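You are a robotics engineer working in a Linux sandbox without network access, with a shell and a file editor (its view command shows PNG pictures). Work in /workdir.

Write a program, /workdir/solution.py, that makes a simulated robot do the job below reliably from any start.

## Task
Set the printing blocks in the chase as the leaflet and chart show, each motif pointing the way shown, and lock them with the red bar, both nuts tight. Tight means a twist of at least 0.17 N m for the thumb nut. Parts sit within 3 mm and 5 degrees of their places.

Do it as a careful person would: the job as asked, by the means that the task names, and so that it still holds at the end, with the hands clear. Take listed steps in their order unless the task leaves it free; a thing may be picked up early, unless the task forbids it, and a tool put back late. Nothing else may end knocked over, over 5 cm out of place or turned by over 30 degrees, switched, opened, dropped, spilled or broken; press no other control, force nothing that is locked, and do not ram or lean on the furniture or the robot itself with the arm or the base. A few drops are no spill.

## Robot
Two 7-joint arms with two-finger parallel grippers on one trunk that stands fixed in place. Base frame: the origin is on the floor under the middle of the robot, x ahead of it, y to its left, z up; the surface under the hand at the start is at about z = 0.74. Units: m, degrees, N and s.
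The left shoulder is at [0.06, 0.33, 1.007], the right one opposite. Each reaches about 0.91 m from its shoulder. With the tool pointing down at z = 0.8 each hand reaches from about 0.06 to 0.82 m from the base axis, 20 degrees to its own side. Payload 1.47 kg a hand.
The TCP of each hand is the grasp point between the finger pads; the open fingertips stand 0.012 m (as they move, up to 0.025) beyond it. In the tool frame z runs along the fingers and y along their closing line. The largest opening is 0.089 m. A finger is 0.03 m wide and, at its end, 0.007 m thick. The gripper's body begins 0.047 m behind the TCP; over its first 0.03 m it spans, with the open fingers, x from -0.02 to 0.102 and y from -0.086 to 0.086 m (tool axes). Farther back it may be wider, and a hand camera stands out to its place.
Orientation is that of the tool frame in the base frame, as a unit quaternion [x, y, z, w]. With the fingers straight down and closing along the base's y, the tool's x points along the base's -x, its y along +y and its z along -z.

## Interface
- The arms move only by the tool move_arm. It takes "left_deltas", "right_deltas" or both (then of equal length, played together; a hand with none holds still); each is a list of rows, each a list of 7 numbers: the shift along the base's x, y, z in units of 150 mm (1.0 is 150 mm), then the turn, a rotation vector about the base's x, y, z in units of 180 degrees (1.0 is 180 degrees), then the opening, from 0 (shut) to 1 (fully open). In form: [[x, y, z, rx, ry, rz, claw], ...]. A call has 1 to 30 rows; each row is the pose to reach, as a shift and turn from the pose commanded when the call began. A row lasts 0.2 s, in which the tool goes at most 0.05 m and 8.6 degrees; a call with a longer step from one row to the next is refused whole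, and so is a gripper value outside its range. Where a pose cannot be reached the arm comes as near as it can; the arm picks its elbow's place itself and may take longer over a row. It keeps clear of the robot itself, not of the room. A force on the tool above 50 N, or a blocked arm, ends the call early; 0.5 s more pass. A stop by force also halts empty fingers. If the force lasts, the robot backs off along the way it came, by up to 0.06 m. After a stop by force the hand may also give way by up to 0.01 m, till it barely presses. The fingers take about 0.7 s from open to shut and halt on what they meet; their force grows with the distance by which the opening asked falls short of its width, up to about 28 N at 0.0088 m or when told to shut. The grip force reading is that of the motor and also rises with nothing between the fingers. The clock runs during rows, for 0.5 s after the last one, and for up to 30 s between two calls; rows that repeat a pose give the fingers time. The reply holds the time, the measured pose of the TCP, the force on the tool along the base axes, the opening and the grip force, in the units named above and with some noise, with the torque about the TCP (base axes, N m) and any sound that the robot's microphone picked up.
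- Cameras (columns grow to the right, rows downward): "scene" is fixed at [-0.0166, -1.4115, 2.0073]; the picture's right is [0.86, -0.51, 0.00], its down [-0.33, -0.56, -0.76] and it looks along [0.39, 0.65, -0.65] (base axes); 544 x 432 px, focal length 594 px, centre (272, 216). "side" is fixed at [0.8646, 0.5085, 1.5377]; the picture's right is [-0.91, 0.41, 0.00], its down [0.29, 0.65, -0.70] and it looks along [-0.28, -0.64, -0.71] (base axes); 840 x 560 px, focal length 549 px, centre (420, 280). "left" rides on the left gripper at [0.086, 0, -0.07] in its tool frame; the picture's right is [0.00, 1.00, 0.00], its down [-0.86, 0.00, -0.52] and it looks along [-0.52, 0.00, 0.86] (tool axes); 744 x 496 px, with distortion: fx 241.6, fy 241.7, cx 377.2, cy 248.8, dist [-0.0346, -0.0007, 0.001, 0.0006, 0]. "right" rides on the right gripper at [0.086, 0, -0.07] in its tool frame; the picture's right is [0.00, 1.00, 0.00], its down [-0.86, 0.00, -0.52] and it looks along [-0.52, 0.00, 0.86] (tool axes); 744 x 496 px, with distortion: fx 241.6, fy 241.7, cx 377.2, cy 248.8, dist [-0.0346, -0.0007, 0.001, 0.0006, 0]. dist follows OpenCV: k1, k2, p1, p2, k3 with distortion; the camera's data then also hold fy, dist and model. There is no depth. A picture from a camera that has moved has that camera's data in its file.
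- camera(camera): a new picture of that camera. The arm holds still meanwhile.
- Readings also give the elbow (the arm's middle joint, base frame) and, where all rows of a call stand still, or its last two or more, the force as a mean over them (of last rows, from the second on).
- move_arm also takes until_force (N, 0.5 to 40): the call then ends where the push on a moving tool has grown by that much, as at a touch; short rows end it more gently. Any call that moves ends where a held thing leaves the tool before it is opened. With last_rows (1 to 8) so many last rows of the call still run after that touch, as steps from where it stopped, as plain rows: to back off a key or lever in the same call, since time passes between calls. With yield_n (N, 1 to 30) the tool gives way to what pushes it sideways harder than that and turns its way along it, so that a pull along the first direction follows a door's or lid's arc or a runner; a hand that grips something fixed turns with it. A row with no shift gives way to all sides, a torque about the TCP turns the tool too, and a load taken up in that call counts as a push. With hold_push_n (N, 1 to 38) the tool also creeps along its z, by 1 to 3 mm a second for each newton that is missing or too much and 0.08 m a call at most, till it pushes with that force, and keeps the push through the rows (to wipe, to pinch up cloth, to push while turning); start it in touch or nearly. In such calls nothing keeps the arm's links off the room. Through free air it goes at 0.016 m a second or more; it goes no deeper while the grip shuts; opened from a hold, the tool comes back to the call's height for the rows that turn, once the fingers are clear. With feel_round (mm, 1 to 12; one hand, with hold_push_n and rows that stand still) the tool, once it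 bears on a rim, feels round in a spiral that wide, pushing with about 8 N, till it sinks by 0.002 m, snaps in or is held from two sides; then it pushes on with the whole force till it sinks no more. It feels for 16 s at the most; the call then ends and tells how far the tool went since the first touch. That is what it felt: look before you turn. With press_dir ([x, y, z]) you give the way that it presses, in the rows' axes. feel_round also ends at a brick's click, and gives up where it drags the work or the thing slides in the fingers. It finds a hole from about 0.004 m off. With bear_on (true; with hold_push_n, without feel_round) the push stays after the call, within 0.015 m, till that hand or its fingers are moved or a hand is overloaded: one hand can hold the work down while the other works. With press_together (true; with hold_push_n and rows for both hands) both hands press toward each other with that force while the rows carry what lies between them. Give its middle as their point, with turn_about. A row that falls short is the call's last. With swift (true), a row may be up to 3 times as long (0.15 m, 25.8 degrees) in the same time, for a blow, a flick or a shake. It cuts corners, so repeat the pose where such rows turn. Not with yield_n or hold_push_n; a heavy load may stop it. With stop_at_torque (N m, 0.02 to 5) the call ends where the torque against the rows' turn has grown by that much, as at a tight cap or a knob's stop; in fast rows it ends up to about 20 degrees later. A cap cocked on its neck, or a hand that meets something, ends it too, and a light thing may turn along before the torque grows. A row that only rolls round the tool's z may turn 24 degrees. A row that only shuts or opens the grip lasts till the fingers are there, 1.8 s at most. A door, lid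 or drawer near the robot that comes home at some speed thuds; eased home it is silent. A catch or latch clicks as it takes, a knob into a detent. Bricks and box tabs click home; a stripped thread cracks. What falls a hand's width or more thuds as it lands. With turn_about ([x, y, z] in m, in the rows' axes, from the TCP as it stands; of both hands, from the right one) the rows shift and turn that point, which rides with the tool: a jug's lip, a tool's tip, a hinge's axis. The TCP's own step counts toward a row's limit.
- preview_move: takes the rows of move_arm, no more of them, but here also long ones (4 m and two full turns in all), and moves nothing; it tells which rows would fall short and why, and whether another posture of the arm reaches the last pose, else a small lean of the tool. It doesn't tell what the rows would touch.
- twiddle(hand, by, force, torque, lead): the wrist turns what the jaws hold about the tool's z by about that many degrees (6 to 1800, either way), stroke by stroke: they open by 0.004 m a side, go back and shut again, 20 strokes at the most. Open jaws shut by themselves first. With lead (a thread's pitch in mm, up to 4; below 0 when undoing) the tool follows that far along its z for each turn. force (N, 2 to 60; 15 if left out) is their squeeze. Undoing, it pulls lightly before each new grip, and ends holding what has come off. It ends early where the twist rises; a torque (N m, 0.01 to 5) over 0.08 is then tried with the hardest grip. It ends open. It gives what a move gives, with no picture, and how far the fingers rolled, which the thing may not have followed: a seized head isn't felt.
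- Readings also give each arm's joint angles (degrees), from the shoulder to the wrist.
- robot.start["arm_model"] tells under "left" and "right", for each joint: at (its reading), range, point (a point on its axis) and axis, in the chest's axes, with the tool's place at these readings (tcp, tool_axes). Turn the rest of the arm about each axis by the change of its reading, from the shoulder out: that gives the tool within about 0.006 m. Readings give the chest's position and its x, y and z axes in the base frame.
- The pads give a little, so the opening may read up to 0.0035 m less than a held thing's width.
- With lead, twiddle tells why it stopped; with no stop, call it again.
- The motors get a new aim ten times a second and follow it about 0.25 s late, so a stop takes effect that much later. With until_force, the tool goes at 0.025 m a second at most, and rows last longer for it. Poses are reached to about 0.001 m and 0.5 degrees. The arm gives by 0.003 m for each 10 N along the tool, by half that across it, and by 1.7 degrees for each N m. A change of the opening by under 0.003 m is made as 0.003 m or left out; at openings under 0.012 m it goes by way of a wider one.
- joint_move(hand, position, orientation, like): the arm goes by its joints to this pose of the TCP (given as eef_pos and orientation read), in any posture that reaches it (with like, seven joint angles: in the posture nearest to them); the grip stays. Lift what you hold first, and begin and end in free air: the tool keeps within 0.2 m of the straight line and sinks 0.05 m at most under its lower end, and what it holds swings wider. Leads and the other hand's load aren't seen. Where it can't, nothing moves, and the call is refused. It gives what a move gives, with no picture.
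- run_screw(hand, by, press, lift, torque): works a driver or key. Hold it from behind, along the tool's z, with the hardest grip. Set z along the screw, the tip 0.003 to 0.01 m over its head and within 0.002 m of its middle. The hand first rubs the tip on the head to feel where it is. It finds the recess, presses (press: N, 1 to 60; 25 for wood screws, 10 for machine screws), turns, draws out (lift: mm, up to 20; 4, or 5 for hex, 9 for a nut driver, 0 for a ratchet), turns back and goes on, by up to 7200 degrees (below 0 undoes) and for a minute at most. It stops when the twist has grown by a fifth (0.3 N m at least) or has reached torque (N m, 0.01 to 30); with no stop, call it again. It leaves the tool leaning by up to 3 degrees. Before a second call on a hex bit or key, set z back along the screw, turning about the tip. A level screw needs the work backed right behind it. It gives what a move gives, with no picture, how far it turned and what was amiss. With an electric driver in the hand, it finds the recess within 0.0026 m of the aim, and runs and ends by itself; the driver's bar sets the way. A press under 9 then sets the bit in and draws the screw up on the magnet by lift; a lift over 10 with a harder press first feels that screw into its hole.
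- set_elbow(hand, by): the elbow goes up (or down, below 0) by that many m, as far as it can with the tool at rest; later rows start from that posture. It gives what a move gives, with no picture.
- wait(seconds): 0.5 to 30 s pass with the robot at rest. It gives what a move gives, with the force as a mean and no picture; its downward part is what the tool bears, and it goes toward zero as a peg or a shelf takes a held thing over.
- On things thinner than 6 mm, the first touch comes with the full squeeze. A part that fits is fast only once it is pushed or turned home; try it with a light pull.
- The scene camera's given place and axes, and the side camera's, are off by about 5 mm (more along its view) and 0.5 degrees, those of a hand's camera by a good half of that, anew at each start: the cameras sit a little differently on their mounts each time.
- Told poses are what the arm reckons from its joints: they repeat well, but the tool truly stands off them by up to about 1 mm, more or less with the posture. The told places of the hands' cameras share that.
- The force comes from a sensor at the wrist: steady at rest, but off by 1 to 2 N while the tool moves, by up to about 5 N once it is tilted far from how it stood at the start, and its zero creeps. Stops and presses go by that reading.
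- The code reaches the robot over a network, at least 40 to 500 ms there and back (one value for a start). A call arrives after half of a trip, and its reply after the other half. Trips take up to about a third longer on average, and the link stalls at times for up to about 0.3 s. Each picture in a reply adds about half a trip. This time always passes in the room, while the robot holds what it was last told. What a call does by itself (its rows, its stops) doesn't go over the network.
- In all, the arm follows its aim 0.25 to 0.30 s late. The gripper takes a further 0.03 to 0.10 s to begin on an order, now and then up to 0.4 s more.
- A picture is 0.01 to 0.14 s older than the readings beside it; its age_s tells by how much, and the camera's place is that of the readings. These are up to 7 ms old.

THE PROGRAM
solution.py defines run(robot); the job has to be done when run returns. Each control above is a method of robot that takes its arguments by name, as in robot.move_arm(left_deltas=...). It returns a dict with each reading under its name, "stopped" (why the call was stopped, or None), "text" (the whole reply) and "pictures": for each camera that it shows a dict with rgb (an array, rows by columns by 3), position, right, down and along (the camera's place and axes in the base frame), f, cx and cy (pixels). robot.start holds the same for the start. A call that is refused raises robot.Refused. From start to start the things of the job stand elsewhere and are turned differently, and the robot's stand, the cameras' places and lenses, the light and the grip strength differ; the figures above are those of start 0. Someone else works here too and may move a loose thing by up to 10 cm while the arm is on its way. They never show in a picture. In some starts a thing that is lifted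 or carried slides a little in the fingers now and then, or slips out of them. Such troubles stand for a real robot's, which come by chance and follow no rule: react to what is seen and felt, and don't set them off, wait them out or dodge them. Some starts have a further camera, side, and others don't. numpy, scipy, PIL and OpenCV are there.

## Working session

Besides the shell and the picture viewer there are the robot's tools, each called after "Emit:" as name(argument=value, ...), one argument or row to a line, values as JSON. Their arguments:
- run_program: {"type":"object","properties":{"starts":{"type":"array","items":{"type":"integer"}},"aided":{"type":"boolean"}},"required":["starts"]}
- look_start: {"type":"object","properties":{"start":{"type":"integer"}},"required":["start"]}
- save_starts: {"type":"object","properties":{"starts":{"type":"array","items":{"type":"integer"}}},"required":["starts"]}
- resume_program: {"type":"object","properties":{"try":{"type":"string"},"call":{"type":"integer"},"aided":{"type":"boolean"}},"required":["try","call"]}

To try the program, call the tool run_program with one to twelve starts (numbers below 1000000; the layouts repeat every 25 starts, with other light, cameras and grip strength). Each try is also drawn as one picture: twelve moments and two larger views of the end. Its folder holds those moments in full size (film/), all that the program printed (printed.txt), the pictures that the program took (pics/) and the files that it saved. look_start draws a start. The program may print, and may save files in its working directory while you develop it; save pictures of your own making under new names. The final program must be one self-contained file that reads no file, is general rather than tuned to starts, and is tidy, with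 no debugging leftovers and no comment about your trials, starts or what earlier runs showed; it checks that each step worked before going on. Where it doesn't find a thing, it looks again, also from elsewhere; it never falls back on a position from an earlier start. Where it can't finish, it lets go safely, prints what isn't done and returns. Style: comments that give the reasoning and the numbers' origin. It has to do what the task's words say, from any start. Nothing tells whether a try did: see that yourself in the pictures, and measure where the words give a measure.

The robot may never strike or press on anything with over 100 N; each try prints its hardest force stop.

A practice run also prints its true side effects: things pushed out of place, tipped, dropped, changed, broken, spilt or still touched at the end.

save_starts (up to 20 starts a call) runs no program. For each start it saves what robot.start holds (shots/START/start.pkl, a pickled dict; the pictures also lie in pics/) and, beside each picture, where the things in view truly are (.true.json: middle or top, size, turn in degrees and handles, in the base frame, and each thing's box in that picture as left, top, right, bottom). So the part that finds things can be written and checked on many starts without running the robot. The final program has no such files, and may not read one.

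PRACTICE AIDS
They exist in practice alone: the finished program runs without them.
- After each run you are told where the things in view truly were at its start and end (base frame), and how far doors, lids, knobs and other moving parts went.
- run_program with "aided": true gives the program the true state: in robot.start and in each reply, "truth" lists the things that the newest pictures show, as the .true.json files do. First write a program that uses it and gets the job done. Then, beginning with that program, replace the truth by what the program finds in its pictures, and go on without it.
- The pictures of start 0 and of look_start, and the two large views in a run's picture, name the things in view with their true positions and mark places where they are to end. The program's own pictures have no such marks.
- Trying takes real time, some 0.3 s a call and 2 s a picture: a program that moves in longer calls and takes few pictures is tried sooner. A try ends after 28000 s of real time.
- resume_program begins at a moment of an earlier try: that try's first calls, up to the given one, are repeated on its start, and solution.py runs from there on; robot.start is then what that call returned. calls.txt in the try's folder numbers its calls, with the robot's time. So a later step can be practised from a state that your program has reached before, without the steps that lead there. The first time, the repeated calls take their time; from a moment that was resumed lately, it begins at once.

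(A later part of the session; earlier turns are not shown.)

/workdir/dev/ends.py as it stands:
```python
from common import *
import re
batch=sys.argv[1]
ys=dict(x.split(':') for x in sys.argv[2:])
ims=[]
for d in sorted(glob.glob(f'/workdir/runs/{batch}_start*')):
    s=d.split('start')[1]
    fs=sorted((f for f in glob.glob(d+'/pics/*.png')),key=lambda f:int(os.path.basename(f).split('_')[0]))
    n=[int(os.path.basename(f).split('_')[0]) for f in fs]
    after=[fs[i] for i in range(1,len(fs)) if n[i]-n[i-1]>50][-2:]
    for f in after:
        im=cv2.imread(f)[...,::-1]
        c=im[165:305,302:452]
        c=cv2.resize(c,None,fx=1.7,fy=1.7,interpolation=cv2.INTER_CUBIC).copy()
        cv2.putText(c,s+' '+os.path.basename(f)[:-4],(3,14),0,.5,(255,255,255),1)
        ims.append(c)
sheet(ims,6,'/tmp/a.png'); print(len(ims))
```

View /tmp/a.png

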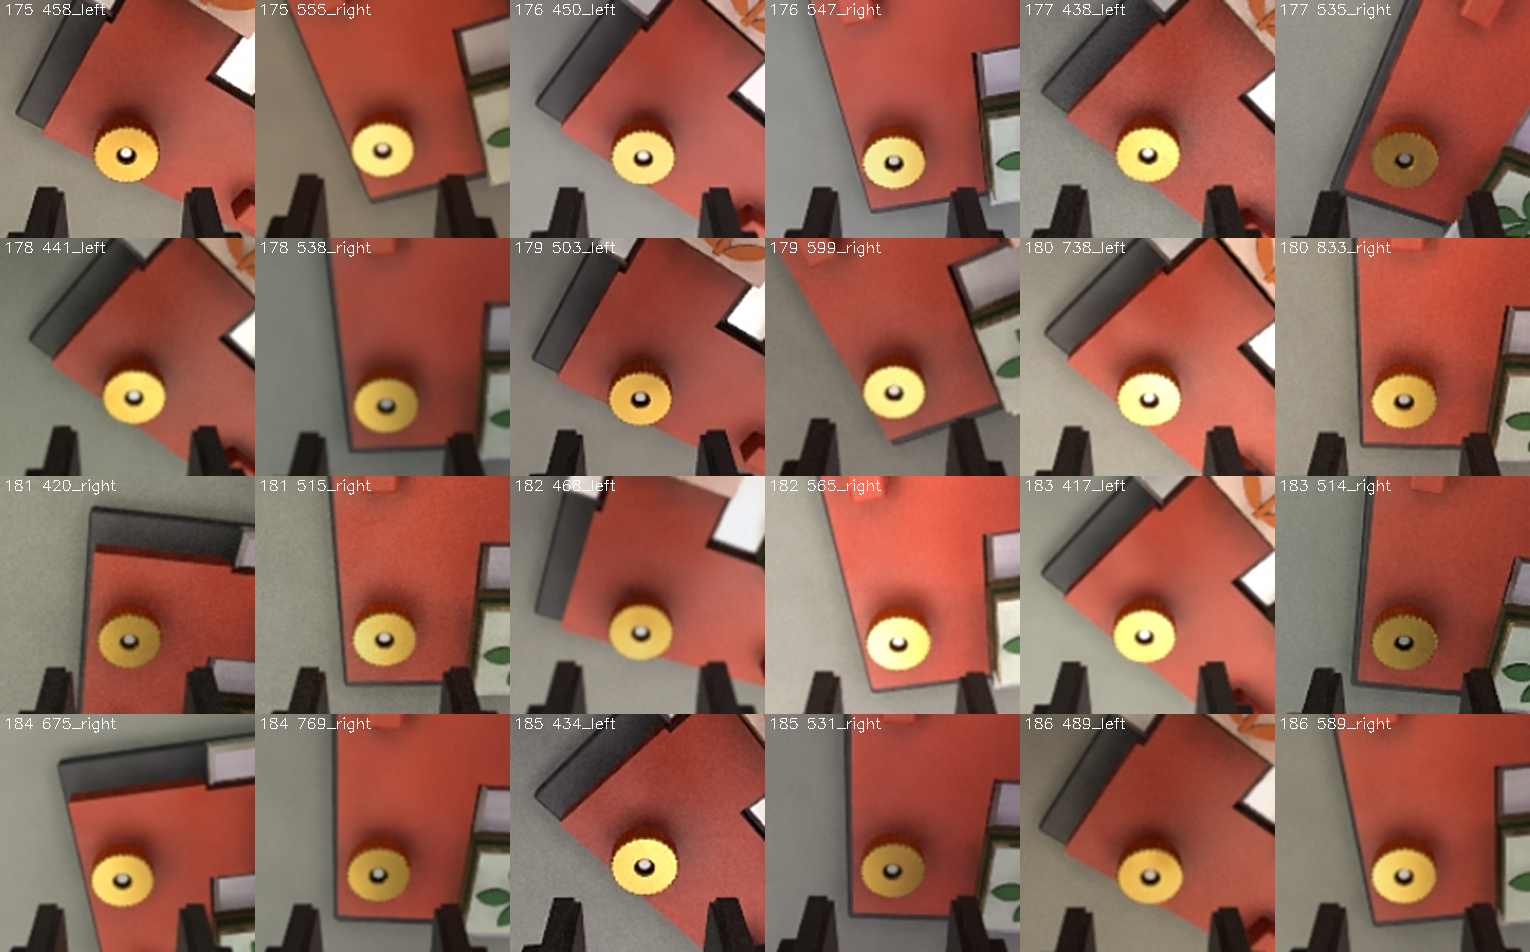

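Emit:
run_program(
  starts=[187,188,189,190,191,192,193,194,195,196,197,198],
  aided=false,
)

```text
start 187: the program ran to its end; ended at 885 s after 468 calls; force stops 0; side effects: none; picture: runs/038_start187/film.png
truly, at the start (base frame, m): flower block middle [0.752, 0.169, 0.752], turned -100.0 degrees; leaf block middle [0.619, 0.329, 0.752], turned 4.0 degrees; tulip block middle [0.435, -0.462, 0.752], turned -14.0 degrees; half spacer middle [0.446, 0.188, 0.748], turned 122.0 degrees; tulip block middle [0.768, 0.249, 0.752], turned 17.0 degrees; flower block middle [0.461, -0.381, 0.752], turned -167.0 degrees; leaf block middle [0.673, 0.132, 0.752], turned -85.0 degrees; flower block middle [0.643, -0.372, 0.752], turned -21.0 degrees; leaf block middle [0.568, -0.488, 0.752], turned -123.0 degrees; tulip block middle [0.526, 0.169, 0.752], turned -108.0 degrees; half spacer middle [0.418, -0.244, 0.748], turned 43.0 degrees; tulip block middle [0.568, -0.294, 0.752], turned -56.0 degrees; flower block middle [0.341, -0.236, 0.752], turned -96.0 degrees; leaf block middle [0.365, -0.036, 0.752], turned 104.0 degrees; locking bar middle [0.781, -0.144, 0.751], turned -91.0 degrees; thumb nut middle [0.59, 0.133, 0.746], turned -118.0 degrees
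truly, at the end (base frame, m): flower block middle [0.68, -0.007, 0.76], turned -90.0 degrees; leaf block middle [0.64, -0.007, 0.76], turned -90.0 degrees; tulip block middle [0.66, -0.192, 0.76], turned 90.0 degrees; half spacer middle [0.69, -0.068, 0.756], turned 90.0 degrees; tulip block middle [0.66, -0.069, 0.76], turned 90.0 degrees; flower block middle [0.62, -0.193, 0.76], turned 180.0 degrees; leaf block middle [0.58, -0.193, 0.76], turned 90.0 degrees; flower block middle [0.68, -0.13, 0.76], turned 0.0 degrees; leaf block middle [0.64, -0.13, 0.76], turned -90.0 degrees; tulip block middle [0.6, -0.007, 0.76], turned -90.0 degrees; half spacer middle [0.69, -0.192, 0.756], turned 90.0 degrees; tulip block middle [0.6, -0.13, 0.76], turned -90.0 degrees; flower block middle [0.62, -0.069, 0.76], turned 0.0 degrees; leaf block middle [0.58, -0.069, 0.76], turned 90.0 degrees; locking bar middle [0.543, -0.099, 0.759], turned -90.0 degrees; thumb nut middle [0.522, -0.015, 0.764], turned -144.0 degrees
Done.

start 188: the program ran to its end; ended at 1122 s after 581 calls; force stops 0; side effects: none; picture: runs/038_start188/film.png
truly, at the start (base frame, m): flower block middle [0.704, 0.228, 0.752], turned 95.0 degrees; leaf block middle [0.696, 0.394, 0.752], turned 157.0 degrees; tulip block middle [0.351, -0.103, 0.752], turned -80.0 degrees; half spacer middle [0.818, 0.12, 0.748], turned -5.0 degrees; tulip block middle [0.537, 0.243, 0.752], turned -116.0 degrees; flower block middle [0.518, -0.496, 0.752], turned -144.0 degrees; leaf block middle [0.498, 0.316, 0.752], turned 27.0 degrees; flower block middle [0.725, -0.271, 0.752], turned 154.0 degrees; leaf block middle [0.459, 0.037, 0.752], turned 95.0 degrees; tulip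 block middle [0.476, 0.149, 0.752], turned -130.0 degrees; half spacer middle [0.715, -0.175, 0.748], turned -4.0 degrees; tulip block middle [0.638, -0.293, 0.752], turned 59.0 degrees; flower block middle [0.396, -0.244, 0.752], turned -174.0 degrees; leaf block middle [0.801, 0.248, 0.752], turned 66.0 degrees; locking bar middle [0.804, -0.027, 0.751], turned -88.0 degrees; thumb nut middle [0.632, 0.325, 0.746], turned -57.0 degrees
truly, at the end (base frame, m): flower block middle [0.68, 0.093, 0.76], turned 90.0 degrees; leaf block middle [0.64, 0.093, 0.76], turned -90.0 degrees; tulip block middle [0.6, -0.031, 0.76], turned -91.0 degrees; half spacer middle [0.69, -0.093, 0.756], turned -90.0 degrees; tulip block middle [0.6, 0.093, 0.76], turned -90.0 degrees; flower block middle [0.62, -0.093, 0.76], turned -90.0 degrees; leaf block middle [0.58, 0.031, 0.76], turned 90.0 degrees; flower block middle [0.68, -0.03, 0.76], turned -180.0 degrees; leaf block middle [0.64, -0.031, 0.76], turned -90.0 degrees; tulip block middle [0.66, 0.032, 0.76], turned 90.0 degrees; half spacer middle [0.69, 0.032, 0.756], turned 90.0 degrees; tulip block middle [0.66, -0.093, 0.76], turned 90.0 degrees; flower block middle [0.62, 0.032, 0.76], turned 180.0 degrees; leaf block middle [0.579, -0.093, 0.76], turned 90.0 degrees; locking bar middle [0.542, 0.001, 0.759], turned -90.0 degrees; thumb nut middle [0.522, 0.085, 0.764], turned -55.0 degrees
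the spacer of column 4: the spacer of column 4 doesn't sit in its place
the leaf of column 3: stopped in row 6 (right hand): the held thing left the tool; the commanded pose is now the measured one
Done.

start 189: the program ran to its end; ended at 1060 s after 568 calls; force stops 0; side effects: none; picture: runs/038_start189/film.png
truly, at the start (base frame, m): flower block middle [0.533, 0.291, 0.752], turned 55.0 degrees; leaf block middle [0.49, 0.392, 0.752], turned -55.0 degrees; tulip block middle [0.767, -0.471, 0.752], turned 134.0 degrees; half spacer middle [0.803, 0.302, 0.748], turned -93.0 degrees; tulip block middle [0.663, 0.324, 0.752], turned 59.0 degrees; flower block middle [0.531, -0.274, 0.752], turned -63.0 degrees; leaf block middle [0.39, 0.109, 0.752], turned -152.0 degrees; flower block middle [0.773, -0.259, 0.752], turned 50.0 degrees; leaf block middle [0.691, -0.178, 0.752], turned -1.0 degrees; tulip block middle [0.462, 0.216, 0.752], turned -171.0 degrees; half spacer middle [0.654, -0.277, 0.748], turned 22.0 degrees; tulip block middle [0.434, -0.022, 0.752], turned 102.0 degrees; flower block middle [0.678, -0.361, 0.752], turned 102.0 degrees; leaf block middle [0.654, 0.226, 0.752], turned -5.0 degrees; locking bar middle [0.792, 0.012, 0.751], turned -86.0 degrees; thumb nut middle [0.577, 0.197, 0.746], turned 146.0 degrees
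truly, at the end (base frame, m): flower block middle [0.68, 0.093, 0.76], turned 90.0 degrees; leaf block middle [0.64, 0.093, 0.76], turned -90.0 degrees; tulip block middle [0.66, -0.092, 0.76], turned 90.0 degrees; half spacer middle [0.69, -0.092, 0.756], turned -90.0 degrees; tulip block middle [0.66, 0.031, 0.76], turned 90.0 degrees; flower block middle [0.62, 0.031, 0.76], turned -90.0 degrees; leaf block middle [0.58, 0.032, 0.76], turned 90.0 degrees; flower block middle [0.62, -0.092, 0.76], turned 0.0 degrees; leaf block middle [0.58, -0.092, 0.76], turned 90.0 degrees; tulip block middle [0.6, 0.093, 0.76], turned -90.0 degrees; half spacer middle [0.69, 0.032, 0.756], turned 90.0 degrees; tulip block middle [0.6, -0.031, 0.76], turned -90.0 degrees; flower block middle [0.68, -0.03, 0.76], turned 90.0 degrees; leaf block middle [0.64, -0.031, 0.76], turned -90.0 degrees; locking bar middle [0.542, 0.0, 0.759], turned -90.0 degrees; thumb nut middle [0.522, 0.085, 0.764], turned 157.0 degrees
the spacer of column 2: stopped in row 6 (right hand): the held thing left the tool; the commanded pose is now the measured one
the tulip of column 3: stopped in row 12 (left hand): the held thing left the tool; the commanded pose is now the measured one
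Done.

start 190: the program ran to its end; ended at 993 s after 562 calls; force stops 0; side effects: none; picture: runs/038_start190/film.png
truly, at the start (base frame, m): flower block middle [0.824, 0.103, 0.752], turned -145.0 degrees; leaf block middle [0.607, 0.243, 0.752], turned -6.0 degrees; tulip block middle [0.419, -0.291, 0.752], turned -75.0 degrees; half spacer middle [0.402, -0.032, 0.748], turned -101.0 degrees; tulip block middle [0.712, 0.343, 0.752], turned -101.0 degrees; flower block middle [0.451, -0.116, 0.752], turned -129.0 degrees; leaf block middle [0.663, 0.054, 0.752], turned 164.0 degrees; flower block middle [0.618, -0.474, 0.752], turned 174.0 degrees; leaf block middle [0.49, -0.636, 0.752], turned 133.0 degrees; tulip block middle [0.589, 0.126, 0.752], turned 179.0 degrees; half spacer middle [0.704, -0.412, 0.748], turned 103.0 degrees; tulip block middle [0.519, -0.327, 0.752], turned 128.0 degrees; flower block middle [0.545, -0.49, 0.752], turned -125.0 degrees; leaf block middle [0.496, 0.269, 0.752], turned 63.0 degrees; locking bar middle [0.758, -0.197, 0.751], turned -90.0 degrees; thumb nut middle [0.732, 0.111, 0.746], turned 173.0 degrees
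truly, at the end (base frame, m): flower block middle [0.62, -0.243, 0.76], turned -180.0 degrees; leaf block middle [0.64, -0.057, 0.76], turned -90.0 degrees; tulip block middle [0.6, -0.18, 0.76], turned -90.0 degrees; half spacer middle [0.69, -0.118, 0.756], turned -90.0 degrees; tulip block middle [0.6, -0.057, 0.76], turned -90.0 degrees; flower block middle [0.68, -0.056, 0.76], turned -180.0 degrees; leaf block middle [0.58, -0.243, 0.76], turned 90.0 degrees; flower block middle [0.62, -0.118, 0.76], turned 180.0 degrees; leaf block middle [0.64, -0.18, 0.76], turned -90.0 degrees; tulip block middle [0.66, -0.118, 0.76], turned 90.0 degrees; half spacer middle [0.69, -0.243, 0.756], turned -90.0 degrees; tulip block middle [0.66, -0.243, 0.76], turned 90.0 degrees; flower block middle [0.68, -0.18, 0.76], turned -90.0 degrees; leaf block middle [0.58, -0.119, 0.76], turned 90.0 degrees; locking bar middle [0.542, -0.149, 0.759], turned -90.0 degrees; thumb nut middle [0.522, -0.065, 0.764], turned -178.0 degrees
the leaf of column 3: stopped in row 19 (right hand): the held thing left the tool; the commanded pose is now the measured one
the right nut: stopped in row 11 (right hand): the held thing left the tool; the commanded pose is now the measured one
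Done.

start 191: the program ran to its end; ended at 1226 s after 689 calls; force stops 0; side effects: none; picture: runs/038_start191/film.png
truly, at the start (base frame, m): flower block middle [0.491, -0.033, 0.752], turned 104.0 degrees; leaf block middle [0.79, 0.142, 0.752], turned 75.0 degrees; tulip block middle [0.749, -0.547, 0.752], turned 132.0 degrees; half spacer middle [0.81, 0.055, 0.748], turned 111.0 degrees; tulip block middle [0.353, 0.132, 0.752], turned -100.0 degrees; flower block middle [0.445, -0.397, 0.752], turned -150.0 degrees; leaf block middle [0.73, 0.252, 0.752], turned 78.0 degrees; flower block middle [0.617, -0.574, 0.752], turned 91.0 degrees; leaf block middle [0.418, -0.579, 0.752], turned -162.0 degrees; tulip block middle [0.547, 0.127, 0.752], turned -125.0 degrees; half spacer middle [0.688, -0.557, 0.748], turned 98.0 degrees; tulip block middle [0.527, -0.421, 0.752], turned 50.0 degrees; flower block middle [0.619, -0.49, 0.752], turned -22.0 degrees; leaf block middle [0.383, -0.13, 0.752], turned -56.0 degrees; locking bar middle [0.786, -0.181, 0.751], turned -83.0 degrees; thumb nut middle [0.643, 0.023, 0.746], turned 160.0 degrees
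truly, at the end (base frame, m): flower block middle [0.68, -0.106, 0.76], turned 90.0 degrees; leaf block middle [0.58, -0.293, 0.76], turned 90.0 degrees; tulip block middle [0.66, -0.292, 0.76], turned 90.0 degrees; half spacer middle [0.69, -0.292, 0.756], turned 90.0 degrees; tulip block middle [0.6, -0.106, 0.76], turned -90.0 degrees; flower block middle [0.62, -0.168, 0.76], turned -180.0 degrees; leaf block middle [0.58, -0.169, 0.76], turned 90.0 degrees; flower block middle [0.68, -0.23, 0.76], turned 90.0 degrees; leaf block middle [0.64, -0.231, 0.76], turned -90.0 degrees; tulip block middle [0.66, -0.168, 0.76], turned 90.0 degrees; half spacer middle [0.69, -0.169, 0.756], turned -90.0 degrees; tulip block middle [0.6, -0.23, 0.76], turned -90.0 degrees; flower block middle [0.62, -0.293, 0.76], turned 0.0 degrees; leaf block middle [0.64, -0.106, 0.76], turned -90.0 degrees; locking bar middle [0.542, -0.2, 0.759], turned -90.0 degrees; thumb nut middle [0.522, -0.115, 0.764], turned 170.0 degrees
the spacer of column 2: stopped in row 12 (right hand): the held thing left the tool; the commanded pose is now the measured one
the leaf of column 3: stopped in row 7 (right hand): the held thing left the tool; the commanded pose is now the measured one
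Done.

start 192: the program ran to its end; ended at 1011 s after 490 calls; force stops 0; side effects: none; picture: runs/038_start192/film.png
truly, at the start (base frame, m): flower block middle [0.601, 0.37, 0.752], turned -102.0 degrees; leaf block middle [0.668, 0.445, 0.752], turned -8.0 degrees; tulip block middle [0.793, -0.219, 0.752], turned -67.0 degrees; half spacer middle [0.526, 0.221, 0.748], turned -61.0 degrees; tulip block middle [0.599, 0.296, 0.752], turned 130.0 degrees; flower block middle [0.465, 0.057, 0.752], turned -145.0 degrees; leaf block middle [0.774, 0.158, 0.752], turned 6.0 degrees; flower block middle [0.706, -0.476, 0.752], turned 87.0 degrees; leaf block middle [0.673, -0.213, 0.752], turned -171.0 degrees; tulip block middle [0.449, -0.116, 0.752], turned -29.0 degrees; half spacer middle [0.539, -0.235, 0.748], turned -51.0 degrees; tulip block middle [0.511, -0.305, 0.752], turned -180.0 degrees; flower block middle [0.626, -0.357, 0.752], turned -148.0 degrees; leaf block middle [0.424, 0.173, 0.752], turned -20.0 degrees; locking bar middle [0.768, -0.01, 0.751], turned -82.0 degrees; thumb nut middle [0.774, 0.381, 0.746], turned -103.0 degrees
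truly, at the end (base frame, m): flower block middle [0.68, 0.093, 0.76], turned -90.0 degrees; leaf block middle [0.64, 0.094, 0.76], turned -90.0 degrees; tulip block middle [0.66, -0.092, 0.76], turned 90.0 degrees; half spacer middle [0.69, 0.031, 0.756], turned -90.0 degrees; tulip block middle [0.66, 0.031, 0.76], turned 90.0 degrees; flower block middle [0.62, 0.031, 0.76], turned 180.0 degrees; leaf block middle [0.58, -0.093, 0.76], turned 90.0 degrees; flower block middle [0.62, -0.093, 0.76], turned 90.0 degrees; leaf block middle [0.64, -0.03, 0.76], turned -90.0 degrees; tulip block middle [0.6, 0.094, 0.76], turned -90.0 degrees; half spacer middle [0.69, -0.092, 0.756], turned 90.0 degrees; tulip block middle [0.6, -0.03, 0.76], turned -90.0 degrees; flower block middle [0.68, -0.03, 0.76], turned -180.0 degrees; leaf block middle [0.58, 0.031, 0.76], turned 90.0 degrees; locking bar middle [0.542, 0.0, 0.759], turned -90.0 degrees; thumb nut middle [0.522, -0.085, 0.764], turned -162.0 degrees
Done.

start 193: the program ran to its end; ended at 989 s after 536 calls; force stops 0; side effects: none; picture: runs/038_start193/film.png
truly, at the start (base frame, m): flower block middle [0.544, 0.129, 0.752], turned -58.0 degrees; leaf block middle [0.614, 0.358, 0.752], turned 142.0 degrees; tulip block middle [0.462, -0.139, 0.752], turned -66.0 degrees; half spacer middle [0.418, 0.29, 0.748], turned 37.0 degrees; tulip block middle [0.807, -0.037, 0.752], turned 35.0 degrees; flower block middle [0.729, -0.453, 0.752], turned 38.0 degrees; leaf block middle [0.603, 0.211, 0.752], turned -8.0 degrees; flower block middle [0.427, -0.461, 0.752], turned -125.0 degrees; leaf block middle [0.503, -0.495, 0.752], turned 114.0 degrees; tulip block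 middle [0.744, 0.169, 0.752], turned -78.0 degrees; half spacer middle [0.523, -0.257, 0.748], turned -149.0 degrees; tulip block middle [0.638, -0.357, 0.752], turned 32.0 degrees; flower block middle [0.556, -0.423, 0.752], turned 176.0 degrees; leaf block middle [0.814, 0.11, 0.752], turned 65.0 degrees; locking bar middle [0.788, -0.252, 0.751], turned 95.0 degrees; thumb nut middle [0.67, 0.135, 0.746], turned 73.0 degrees
truly, at the end (base frame, m): flower block middle [0.68, -0.007, 0.76], turned -90.0 degrees; leaf block middle [0.58, -0.069, 0.76], turned 90.0 degrees; tulip block middle [0.6, -0.131, 0.76], turned -90.0 degrees; half spacer middle [0.69, -0.068, 0.756], turned 90.0 degrees; tulip block middle [0.66, -0.192, 0.76], turned 90.0 degrees; flower block middle [0.68, -0.13, 0.76], turned 90.0 degrees; leaf block middle [0.64, -0.007, 0.76], turned -90.0 degrees; flower block middle [0.62, -0.193, 0.76], turned -90.0 degrees; leaf block middle [0.64, -0.13, 0.76], turned -90.0 degrees; tulip block middle [0.6, -0.007, 0.76], turned -90.0 degrees; half spacer middle [0.69, -0.192, 0.756], turned -90.0 degrees; tulip block middle [0.66, -0.068, 0.76], turned 90.0 degrees; flower block middle [0.62, -0.068, 0.76], turned -180.0 degrees; leaf block middle [0.58, -0.193, 0.76], turned 90.0 degrees; locking bar middle [0.542, -0.1, 0.759], turned -90.0 degrees; thumb nut middle [0.522, -0.015, 0.764], turned 92.0 degrees
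the bar: stopped in row 8 (right hand): the held thing left the tool; the commanded pose is now the measured one
Done.

start 194: the program ran to its end; ended at 969 s after 533 calls; force stops 0; side effects: none; picture: runs/038_start194/film.png
truly, at the start (base frame, m): flower block middle [0.367, -0.069, 0.752], turned -128.0 degrees; leaf block middle [0.65, 0.148, 0.752], turned -99.0 degrees; tulip block middle [0.729, -0.671, 0.752], turned -175.0 degrees; half spacer middle [0.456, 0.14, 0.748], turned -112.0 degrees; tulip block middle [0.568, -0.013, 0.752], turned 89.0 degrees; flower block middle [0.8, -0.43, 0.752], turned -67.0 degrees; leaf block middle [0.447, -0.072, 0.752], turned -134.0 degrees; flower block middle [0.337, -0.356, 0.752], turned 14.0 degrees; leaf block middle [0.694, -0.398, 0.752], turned -145.0 degrees; tulip block middle [0.511, 0.111, 0.752], turned -173.0 degrees; half spacer middle [0.44, -0.317, 0.748], turned -170.0 degrees; tulip block middle [0.473, -0.615, 0.752], turned 148.0 degrees; flower block middle [0.605, -0.475, 0.752], turned -158.0 degrees; leaf block middle [0.777, 0.202, 0.752], turned -118.0 degrees; locking bar middle [0.787, -0.034, 0.751], turned -78.0 degrees; thumb nut middle [0.66, 0.023, 0.746], turned -173.0 degrees
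truly, at the end (base frame, m): flower block middle [0.68, -0.106, 0.76], turned -180.0 degrees; leaf block middle [0.64, -0.23, 0.76], turned -90.0 degrees; tulip block middle [0.66, -0.293, 0.76], turned 90.0 degrees; half spacer middle [0.69, -0.168, 0.756], turned -90.0 degrees; tulip block middle [0.66, -0.168, 0.76], turned 90.0 degrees; flower block middle [0.62, -0.293, 0.76], turned -90.0 degrees; leaf block middle [0.64, -0.107, 0.76], turned -90.0 degrees; flower block middle [0.68, -0.23, 0.76], turned 0.0 degrees; leaf block middle [0.58, -0.169, 0.76], turned 90.0 degrees; tulip block middle [0.6, -0.107, 0.76], turned -90.0 degrees; half spacer middle [0.69, -0.293, 0.756], turned -90.0 degrees; tulip block middle [0.6, -0.231, 0.76], turned -90.0 degrees; flower block middle [0.62, -0.169, 0.76], turned -180.0 degrees; leaf block middle [0.58, -0.293, 0.76], turned 90.0 degrees; locking bar middle [0.543, -0.199, 0.759], turned -90.0 degrees; thumb nut middle [0.522, -0.115, 0.764], turned -162.0 degrees
the flower of column 2: the part isn't in the fingers as it should be
Done.

start 195: the program ran to its end; ended at 934 s after 512 calls; force stops 0; side effects: none; picture: runs/038_start195/film.png
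truly, at the start (base frame, m): flower block middle [0.761, 0.01, 0.752], turned 179.0 degrees; leaf block middle [0.371, 0.22, 0.752], turned -133.0 degrees; tulip block middle [0.629, -0.45, 0.752], turned 69.0 degrees; half spacer middle [0.466, 0.367, 0.748], turned -2.0 degrees; tulip block middle [0.623, 0.133, 0.752], turned 179.0 degrees; flower block middle [0.423, -0.223, 0.752], turned 103.0 degrees; leaf block middle [0.608, 0.307, 0.752], turned 86.0 degrees; flower block middle [0.565, -0.505, 0.752], turned -177.0 degrees; leaf block middle [0.805, -0.336, 0.752], turned -67.0 degrees; tulip block middle [0.473, -0.15, 0.752], turned -139.0 degrees; half spacer middle [0.496, -0.452, 0.748], turned 77.0 degrees; tulip block middle [0.397, -0.365, 0.752], turned 177.0 degrees; flower block middle [0.693, -0.315, 0.752], turned 19.0 degrees; leaf block middle [0.757, 0.186, 0.752], turned -168.0 degrees; locking bar middle [0.788, -0.148, 0.751], turned -93.0 degrees; thumb nut middle [0.363, 0.01, 0.746], turned 39.0 degrees
truly, at the end (base frame, m): flower block middle [0.62, -0.193, 0.76], turned 90.0 degrees; leaf block middle [0.64, -0.007, 0.76], turned -90.0 degrees; tulip block middle [0.66, -0.068, 0.76], turned 90.0 degrees; half spacer middle [0.69, -0.069, 0.756], turned -90.0 degrees; tulip block middle [0.6, -0.007, 0.76], turned -90.0 degrees; flower block middle [0.68, -0.006, 0.76], turned 90.0 degrees; leaf block middle [0.58, -0.069, 0.76], turned 90.0 degrees; flower block middle [0.68, -0.13, 0.76], turned -180.0 degrees; leaf block middle [0.58, -0.193, 0.76], turned 90.0 degrees; tulip block middle [0.6, -0.13, 0.76], turned -90.0 degrees; half spacer middle [0.69, -0.193, 0.756], turned -90.0 degrees; tulip block middle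 [0.66, -0.193, 0.76], turned 90.0 degrees; flower block middle [0.62, -0.069, 0.76], turned 0.0 degrees; leaf block middle [0.64, -0.131, 0.76], turned -90.0 degrees; locking bar middle [0.542, -0.099, 0.759], turned -90.0 degrees; thumb nut middle [0.522, -0.015, 0.764], turned 34.0 degrees
Done.

start 196: the program ran to its end; ended at 864 s after 489 calls; force stops 0; side effects: none; picture: runs/038_start196/film.png
truly, at the start (base frame, m): flower block middle [0.411, 0.172, 0.752], turned 114.0 degrees; leaf block middle [0.48, 0.323, 0.752], turned 57.0 degrees; tulip block middle [0.771, -0.348, 0.752], turned -130.0 degrees; half spacer middle [0.674, 0.068, 0.748], turned 89.0 degrees; tulip block middle [0.464, -0.031, 0.752], turned -111.0 degrees; flower block middle [0.578, -0.349, 0.752], turned -30.0 degrees; leaf block middle [0.689, 0.2, 0.752], turned -155.0 degrees; flower block middle [0.472, -0.146, 0.752], turned 111.0 degrees; leaf block middle [0.7, -0.339, 0.752], turned -89.0 degrees; tulip block middle [0.582, 0.182, 0.752], turned 24.0 degrees; half spacer middle [0.613, -0.471, 0.748], turned -179.0 degrees; tulip block middle [0.452, -0.514, 0.752], turned 125.0 degrees; flower block middle [0.763, -0.44, 0.752], turned 127.0 degrees; leaf block middle [0.426, 0.088, 0.752], turned -46.0 degrees; locking bar middle [0.779, -0.132, 0.751], turned -80.0 degrees; thumb nut middle [0.559, 0.029, 0.746], turned 154.0 degrees
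truly, at the end (base frame, m): flower block middle [0.68, -0.056, 0.76], turned 90.0 degrees; leaf block middle [0.58, -0.119, 0.76], turned 90.0 degrees; tulip block middle [0.6, -0.181, 0.76], turned -90.0 degrees; half spacer middle [0.69, -0.243, 0.756], turned 90.0 degrees; tulip block middle [0.6, -0.056, 0.76], turned -90.0 degrees; flower block middle [0.68, -0.181, 0.76], turned 0.0 degrees; leaf block middle [0.58, -0.243, 0.76], turned 90.0 degrees; flower block middle [0.62, -0.119, 0.76], turned 90.0 degrees; leaf block middle [0.64, -0.18, 0.76], turned -90.0 degrees; tulip block middle [0.66, -0.242, 0.76], turned 90.0 degrees; half spacer middle [0.69, -0.118, 0.756], turned -90.0 degrees; tulip block middle [0.66, -0.118, 0.76], turned 90.0 degrees; flower block middle [0.62, -0.243, 0.76], turned -180.0 degrees; leaf block middle [0.64, -0.056, 0.76], turned -90.0 degrees; locking bar middle [0.543, -0.15, 0.759], turned -90.0 degrees; thumb nut middle [0.522, -0.065, 0.764], turned 154.0 degrees
Done.

start 197: the program ran to its end; ended at 886 s after 494 calls; force stops 0; side effects: none; picture: runs/038_start197/film.png
truly, at the start (base frame, m): flower block middle [0.643, 0.078, 0.752], turned -31.0 degrees; leaf block middle [0.777, 0.158, 0.752], turned -2.0 degrees; tulip block middle [0.392, -0.14, 0.752], turned 180.0 degrees; half spacer middle [0.616, 0.155, 0.748], turned 136.0 degrees; tulip block middle [0.454, 0.238, 0.752], turned 108.0 degrees; flower block middle [0.799, -0.235, 0.752], turned -59.0 degrees; leaf block middle [0.54, 0.242, 0.752], turned 116.0 degrees; flower block middle [0.564, -0.395, 0.752], turned 145.0 degrees; leaf block middle [0.798, -0.463, 0.752], turned -107.0 degrees; tulip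 block middle [0.777, 0.254, 0.752], turned -173.0 degrees; half spacer middle [0.55, -0.301, 0.748], turned 5.0 degrees; tulip block middle [0.493, -0.484, 0.752], turned 1.0 degrees; flower block middle [0.477, -0.234, 0.752], turned -2.0 degrees; leaf block middle [0.485, 0.067, 0.752], turned 16.0 degrees; locking bar middle [0.781, -0.025, 0.751], turned -86.0 degrees; thumb nut middle [0.545, 0.115, 0.746], turned -75.0 degrees
truly, at the end (base frame, m): flower block middle [0.68, -0.006, 0.76], turned -90.0 degrees; leaf block middle [0.58, -0.193, 0.76], turned 90.0 degrees; tulip block middle [0.6, -0.007, 0.76], turned -90.0 degrees; half spacer middle [0.69, -0.192, 0.756], turned 90.0 degrees; tulip block middle [0.66, -0.069, 0.76], turned 90.0 degrees; flower block middle [0.62, -0.193, 0.76], turned -90.0 degrees; leaf block middle [0.58, -0.069, 0.76], turned 90.0 degrees; flower block middle [0.68, -0.13, 0.76], turned -180.0 degrees; leaf block middle [0.64, -0.131, 0.76], turned -90.0 degrees; tulip block middle [0.66, -0.193, 0.76], turned 90.0 degrees; half spacer middle [0.69, -0.069, 0.756], turned 90.0 degrees; tulip block middle [0.6, -0.13, 0.76], turned -90.0 degrees; flower block middle [0.62, -0.069, 0.76], turned 0.0 degrees; leaf block middle [0.64, -0.006, 0.76], turned -90.0 degrees; locking bar middle [0.542, -0.099, 0.759], turned -90.0 degrees; thumb nut middle [0.522, -0.015, 0.764], turned -61.0 degrees
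Done.

start 198: the program ran to its end; ended at 1118 s after 584 calls; force stops 0; side effects: none; picture: runs/038_start198/film.png
truly, at the start (base frame, m): flower block middle [0.474, 0.119, 0.752], turned 18.0 degrees; leaf block middle [0.466, 0.281, 0.752], turned -28.0 degrees; tulip block middle [0.542, -0.264, 0.752], turned -44.0 degrees; half spacer middle [0.631, 0.147, 0.748], turned -176.0 degrees; tulip block middle [0.437, 0.38, 0.752], turned 56.0 degrees; flower block middle [0.418, -0.154, 0.752], turned -87.0 degrees; leaf block middle [0.557, 0.188, 0.752], turned 114.0 degrees; flower block middle [0.723, -0.429, 0.752], turned -34.0 degrees; leaf block middle [0.459, -0.336, 0.752], turned 120.0 degrees; tulip block middle [0.588, 0.269, 0.752], turned -82.0 degrees; half spacer middle [0.549, -0.516, 0.748], turned 157.0 degrees; tulip block middle [0.622, -0.333, 0.752], turned -58.0 degrees; flower block middle [0.728, -0.34, 0.752], turned 107.0 degrees; leaf block middle [0.417, -0.072, 0.752], turned -17.0 degrees; locking bar middle [0.738, 0.033, 0.751], turned 109.0 degrees; thumb nut middle [0.392, 0.247, 0.746], turned 117.0 degrees
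truly, at the end (base frame, m): flower block middle [0.68, -0.007, 0.76], turned 0.0 degrees; leaf block middle [0.64, -0.007, 0.76], turned -90.0 degrees; tulip block middle [0.66, -0.193, 0.76], turned 90.0 degrees; half spacer middle [0.69, -0.193, 0.756], turned -90.0 degrees; tulip block middle [0.66, -0.069, 0.76], turned 90.0 degrees; flower block middle [0.62, -0.069, 0.76], turned 0.0 degrees; leaf block middle [0.58, -0.069, 0.76], turned 90.0 degrees; flower block middle [0.62, -0.193, 0.76], turned 0.0 degrees; leaf block middle [0.58, -0.193, 0.76], turned 90.0 degrees; tulip block middle [0.6, -0.007, 0.76], turned -90.0 degrees; half spacer middle [0.69, -0.069, 0.755], turned 90.0 degrees; tulip block middle [0.6, -0.131, 0.76], turned -90.0 degrees; flower block middle [0.68, -0.131, 0.76], turned 90.0 degrees; leaf block middle [0.64, -0.131, 0.76], turned -90.0 degrees; locking bar middle [0.543, -0.1, 0.759], turned -90.0 degrees; thumb nut middle [0.522, -0.015, 0.764], turned 114.0 degrees
the spacer of column 2: stopped in row 20 (right hand): the held thing left the tool; the commanded pose is now the measured one
the bar: stopped in row 6 (left hand): the held thing left the tool; the commanded pose is now the measured one
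Done.
```

```bash
cd /workdir && md5sum solution.py && ls -d runs/03[789]_start* && cd dev && python ends.py 038
```

```text
a35f5dc4748011be3d16f4c151f271b4  solution.py
runs/037_start175
runs/037_start176
runs/037_start177
runs/037_start178
runs/037_start179
runs/037_start180
runs/037_start181
runs/037_start182
runs/037_start183
runs/037_start184
runs/037_start185
runs/037_start186
runs/038_start187
runs/038_start188
runs/038_start189
runs/038_start190
runs/038_start191
runs/038_start192
runs/038_start193
runs/038_start194
runs/038_start195
runs/038_start196
runs/038_start197
runs/038_start198
24
```

Emit:
run_program(
  starts=[199],
  aided=false,
)

```text
start 199: the program ran to its end; ended at 877 s after 492 calls; force stops 0; side effects: none; picture: runs/039_start199/film.png
truly, at the start (base frame, m): flower block middle [0.63, 0.213, 0.752], turned -118.0 degrees; leaf block middle [0.542, 0.033, 0.752], turned -43.0 degrees; tulip block middle [0.411, -0.378, 0.752], turned 84.0 degrees; half spacer middle [0.741, 0.093, 0.748], turned 143.0 degrees; tulip block middle [0.48, 0.29, 0.752], turned -64.0 degrees; flower block middle [0.544, -0.384, 0.752], turned 44.0 degrees; leaf block middle [0.344, -0.037, 0.752], turned 92.0 degrees; flower block middle [0.729, -0.446, 0.752], turned 7.0 degrees; leaf block middle [0.652, -0.59, 0.752], turned 144.0 degrees; tulip block middle [0.336, 0.063, 0.752], turned 168.0 degrees; half spacer middle [0.691, -0.331, 0.748], turned 24.0 degrees; tulip block middle [0.427, -0.121, 0.752], turned 100.0 degrees; flower block middle [0.626, -0.429, 0.752], turned 156.0 degrees; leaf block middle [0.617, 0.31, 0.752], turned 163.0 degrees; locking bar middle [0.757, -0.132, 0.751], turned -90.0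 degrees; thumb nut middle [0.676, 0.113, 0.746], turned 17.0 degrees
truly, at the end (base frame, m): flower block middle [0.62, -0.119, 0.76], turned -90.0 degrees; leaf block middle [0.64, -0.056, 0.76], turned -90.0 degrees; tulip block middle [0.66, -0.243, 0.76], turned 90.0 degrees; half spacer middle [0.69, -0.243, 0.756], turned -90.0 degrees; tulip block middle [0.6, -0.057, 0.76], turned -90.0 degrees; flower block middle [0.68, -0.056, 0.76], turned 90.0 degrees; leaf block middle [0.58, -0.242, 0.76], turned 90.0 degrees; flower block middle [0.62, -0.242, 0.76], turned 0.0 degrees; leaf block middle [0.64, -0.18, 0.76], turned -90.0 degrees; tulip block middle [0.66, -0.118, 0.76], turned 90.0 degrees; half spacer middle [0.69, -0.118, 0.756], turned 90.0 degrees; tulip block middle [0.6, -0.181, 0.76], turned -90.0 degrees; flower block middle [0.68, -0.18, 0.76], turned -180.0 degrees; leaf block middle [0.58, -0.119, 0.76], turned 90.0 degrees; locking bar middle [0.542, -0.15, 0.759], turned -90.0 degrees; thumb nut middle [0.522, -0.065, 0.764], turned 21.0 degrees
Done.
```

```bash
cd /workdir/dev && python ends.py '03[89]' && cd .. && grep -H "" runs/03[789]_start*/printed.txt | grep -v "Done\.$" | sed 's#runs/##; s#/printed.txt##' | cut -c1-130; echo; cat runs/03[789]_start*/printed.txt | grep -c "left the tool"; grep -l "left the tool" runs/03[789]_start*/printed.txt | wc -l; grep -l "^Done\.$" runs/03[789]_start*/printed.txt | wc -l
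```

```text
26
037_start179:the leaf of column 1: stopped in row 11 (right hand): the held thing left the tool; the commanded pose is now the mea
037_start180:the spacer of column 2: stopped in row 19 (right hand): the held thing left the tool; the commanded pose is now the m
037_start180:the spacer of column 2: stopped in row 5 (right hand): the held thing left the tool; the commanded pose is now the me
037_start180:the tulip of column 4: stopped in row 6 (right hand): the held thing left the tool; the commanded pose is now the mea
037_start180:the left nut: stopped in row 11 (left hand): the held thing left the tool; the commanded pose is now the measured one
037_start182:the spacer of column 4: the part isn't in the fingers as it should be
037_start184:the spacer of column 4: stopped in row 7 (right hand): the held thing left the tool; the commanded pose is now the me
037_start184:the flower of column 1: the flower isn't where it was
037_start184:the flower of column 1: stopped in row 7 (left hand): the held thing left the tool; the commanded pose is now the mea
037_start184:the flower of column 1: stopped in row 1 (left hand): the held thing left the tool; the commanded pose is now the mea
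037_start186:the leaf of column 2: the leaf isn't where it was
038_start188:the spacer of column 4: the spacer of column 4 doesn't sit in its place
038_start188:the leaf of column 3: stopped in row 6 (right hand): the held thing left the tool; the commanded pose is now the meas
038_start189:the spacer of column 2: stopped in row 6 (right hand): the held thing left the tool; the commanded pose is now the me
038_start189:the tulip of column 3: stopped in row 12 (left hand): the held thing left the tool; the commanded pose is now the mea
038_start190:the leaf of column 3: stopped in row 19 (right hand): the held thing left the tool; the commanded pose is now the mea
038_start190:the right nut: stopped in row 11 (right hand): the held thing left the tool; the commanded pose is now the measured o
038_start191:the spacer of column 2: stopped in row 12 (right hand): the held thing left the tool; the commanded pose is now the m
038_start191:the leaf of column 3: stopped in row 7 (right hand): the held thing left the tool; the commanded pose is now the meas
038_start193:the bar: stopped in row 8 (right hand): the held thing left the tool; the commanded pose is now the measured one
038_start194:the flower of column 2: the part isn't in the fingers as it should be
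038_start198:the spacer of column 2: stopped in row 20 (right hand): the held thing left the tool; the commanded pose is now the m
038_start198:the bar: stopped in row 6 (left hand): the held thing left the tool; the commanded pose is now the measured one

18
9
25
```

View /tmp/a.png

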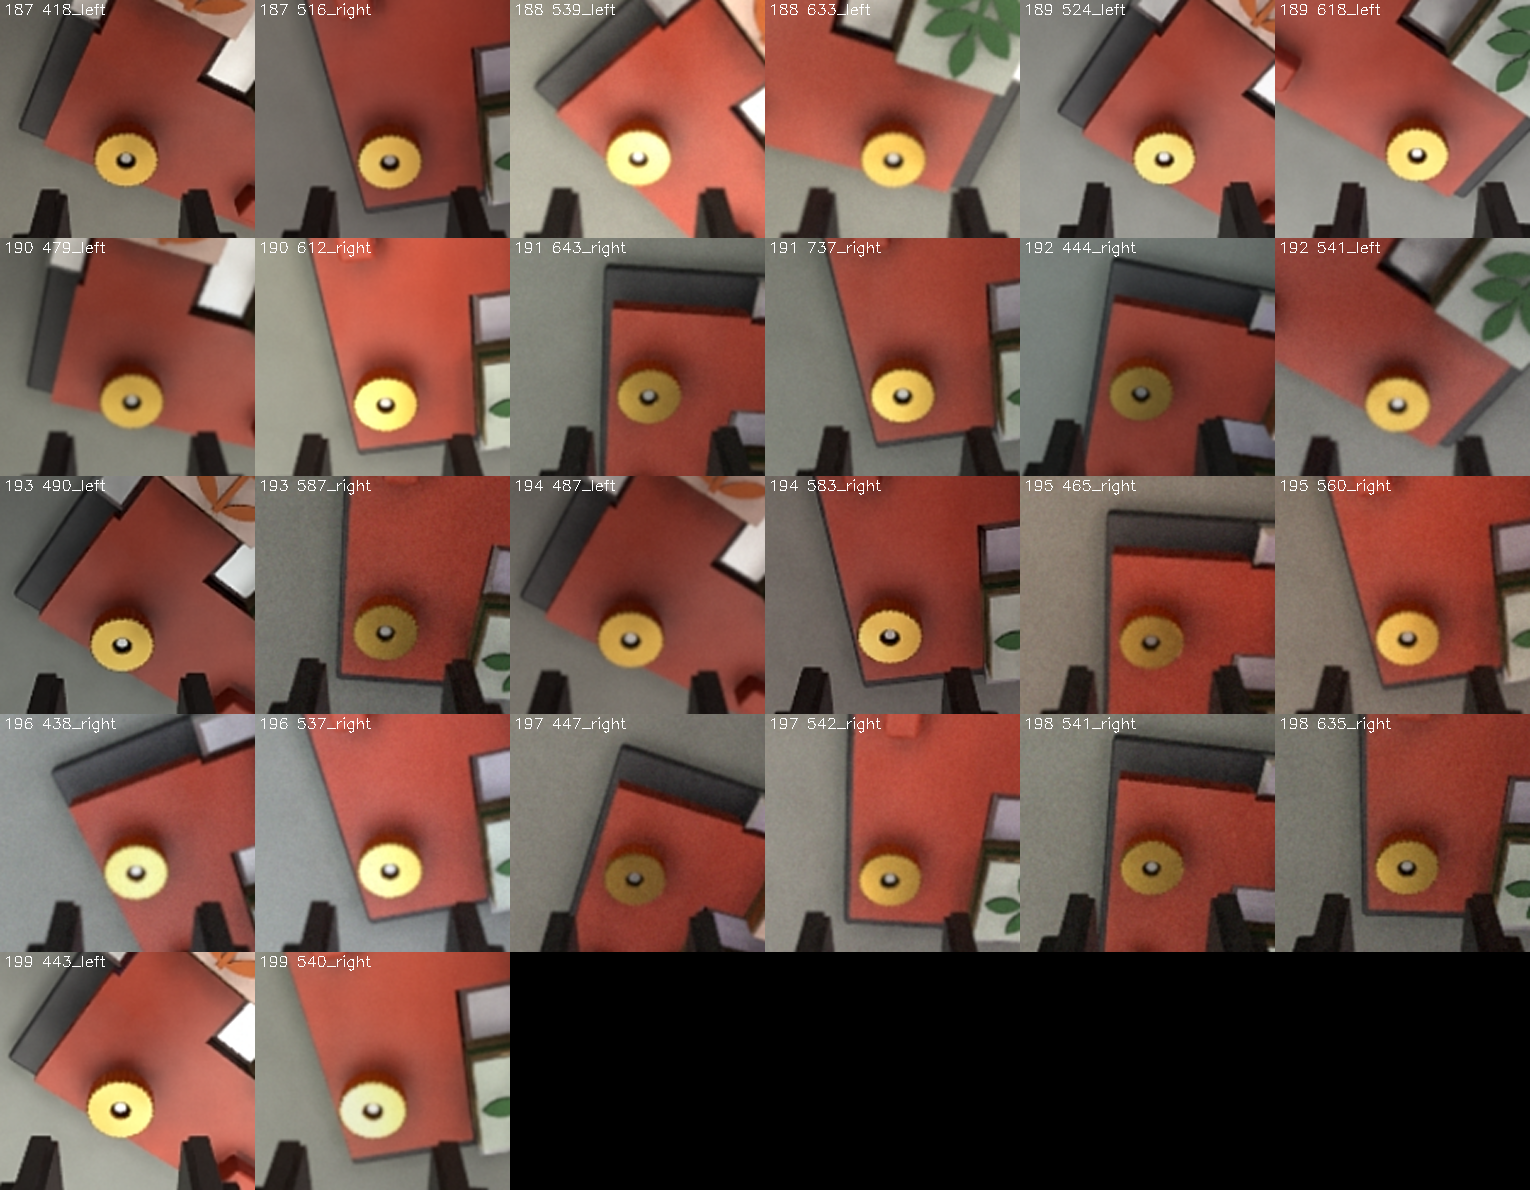

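View /workdir/runs/039_start199/film.png

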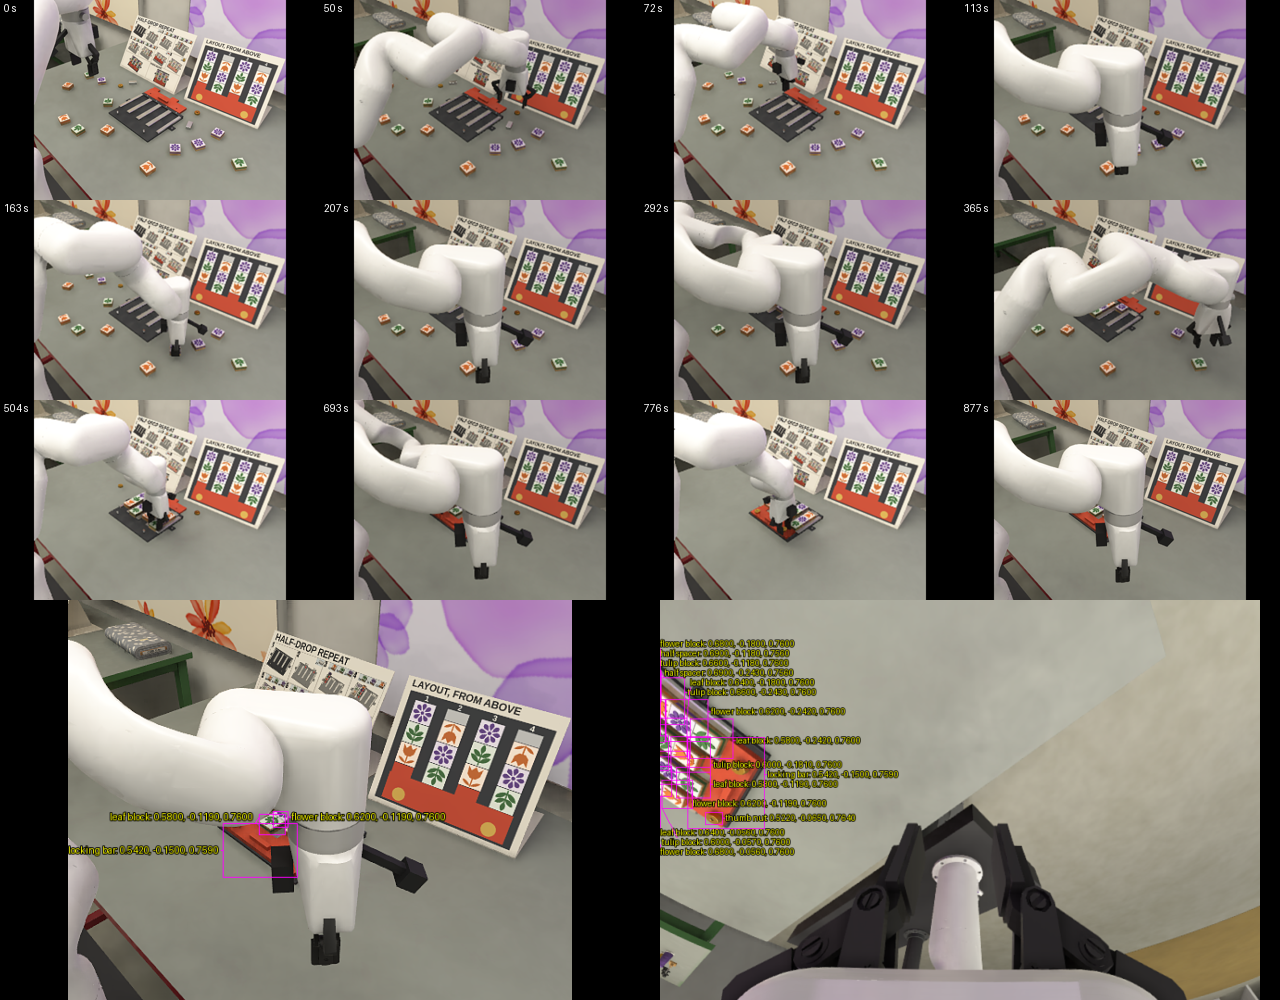

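```bash
cd /workdir && md5sum solution.py backup/solution_037.py && python -m py_compile solution.py && wc -l solution.py && grep -n -i -E "open\(|imread|imwrite|pickle|truth|np\.load|np\.save" solution.py; grep -n -E "^import|^from" solution.py; grep -n -i -E "tight" solution.py | head -30
```

```text
a35f5dc4748011be3d16f4c151f271b4  solution.py
a35f5dc4748011be3d16f4c151f271b4  backup/solution_037.py
1647 solution.py
12:import contextlib
13:import copy
14:import functools
15:import itertools
16:from collections import Counter, namedtuple
18:import cv2
19:import numpy as np
20:from scipy import ndimage, optimize
21:from scipy.spatial import Delaunay
22:from scipy.spatial.transform import Rotation
969:    # are for tight corners.
1314:TIGHT = 0.19                # N m: the 0.17 asked for, and twice the noise of the reading
1530:    def tighten(self, nut, place):
1543:            if hand.stroke(start, TIGHT):
1547:        tight = any(hand.stroke(start, TIGHT) for _ in range(5))
1550:        return tight
1556:        tight = place.kind != "nut" or self.tighten(part, place)
1568:        if not tight:
1569:            self.faults.append(f"{place.name} may not be tight")
```

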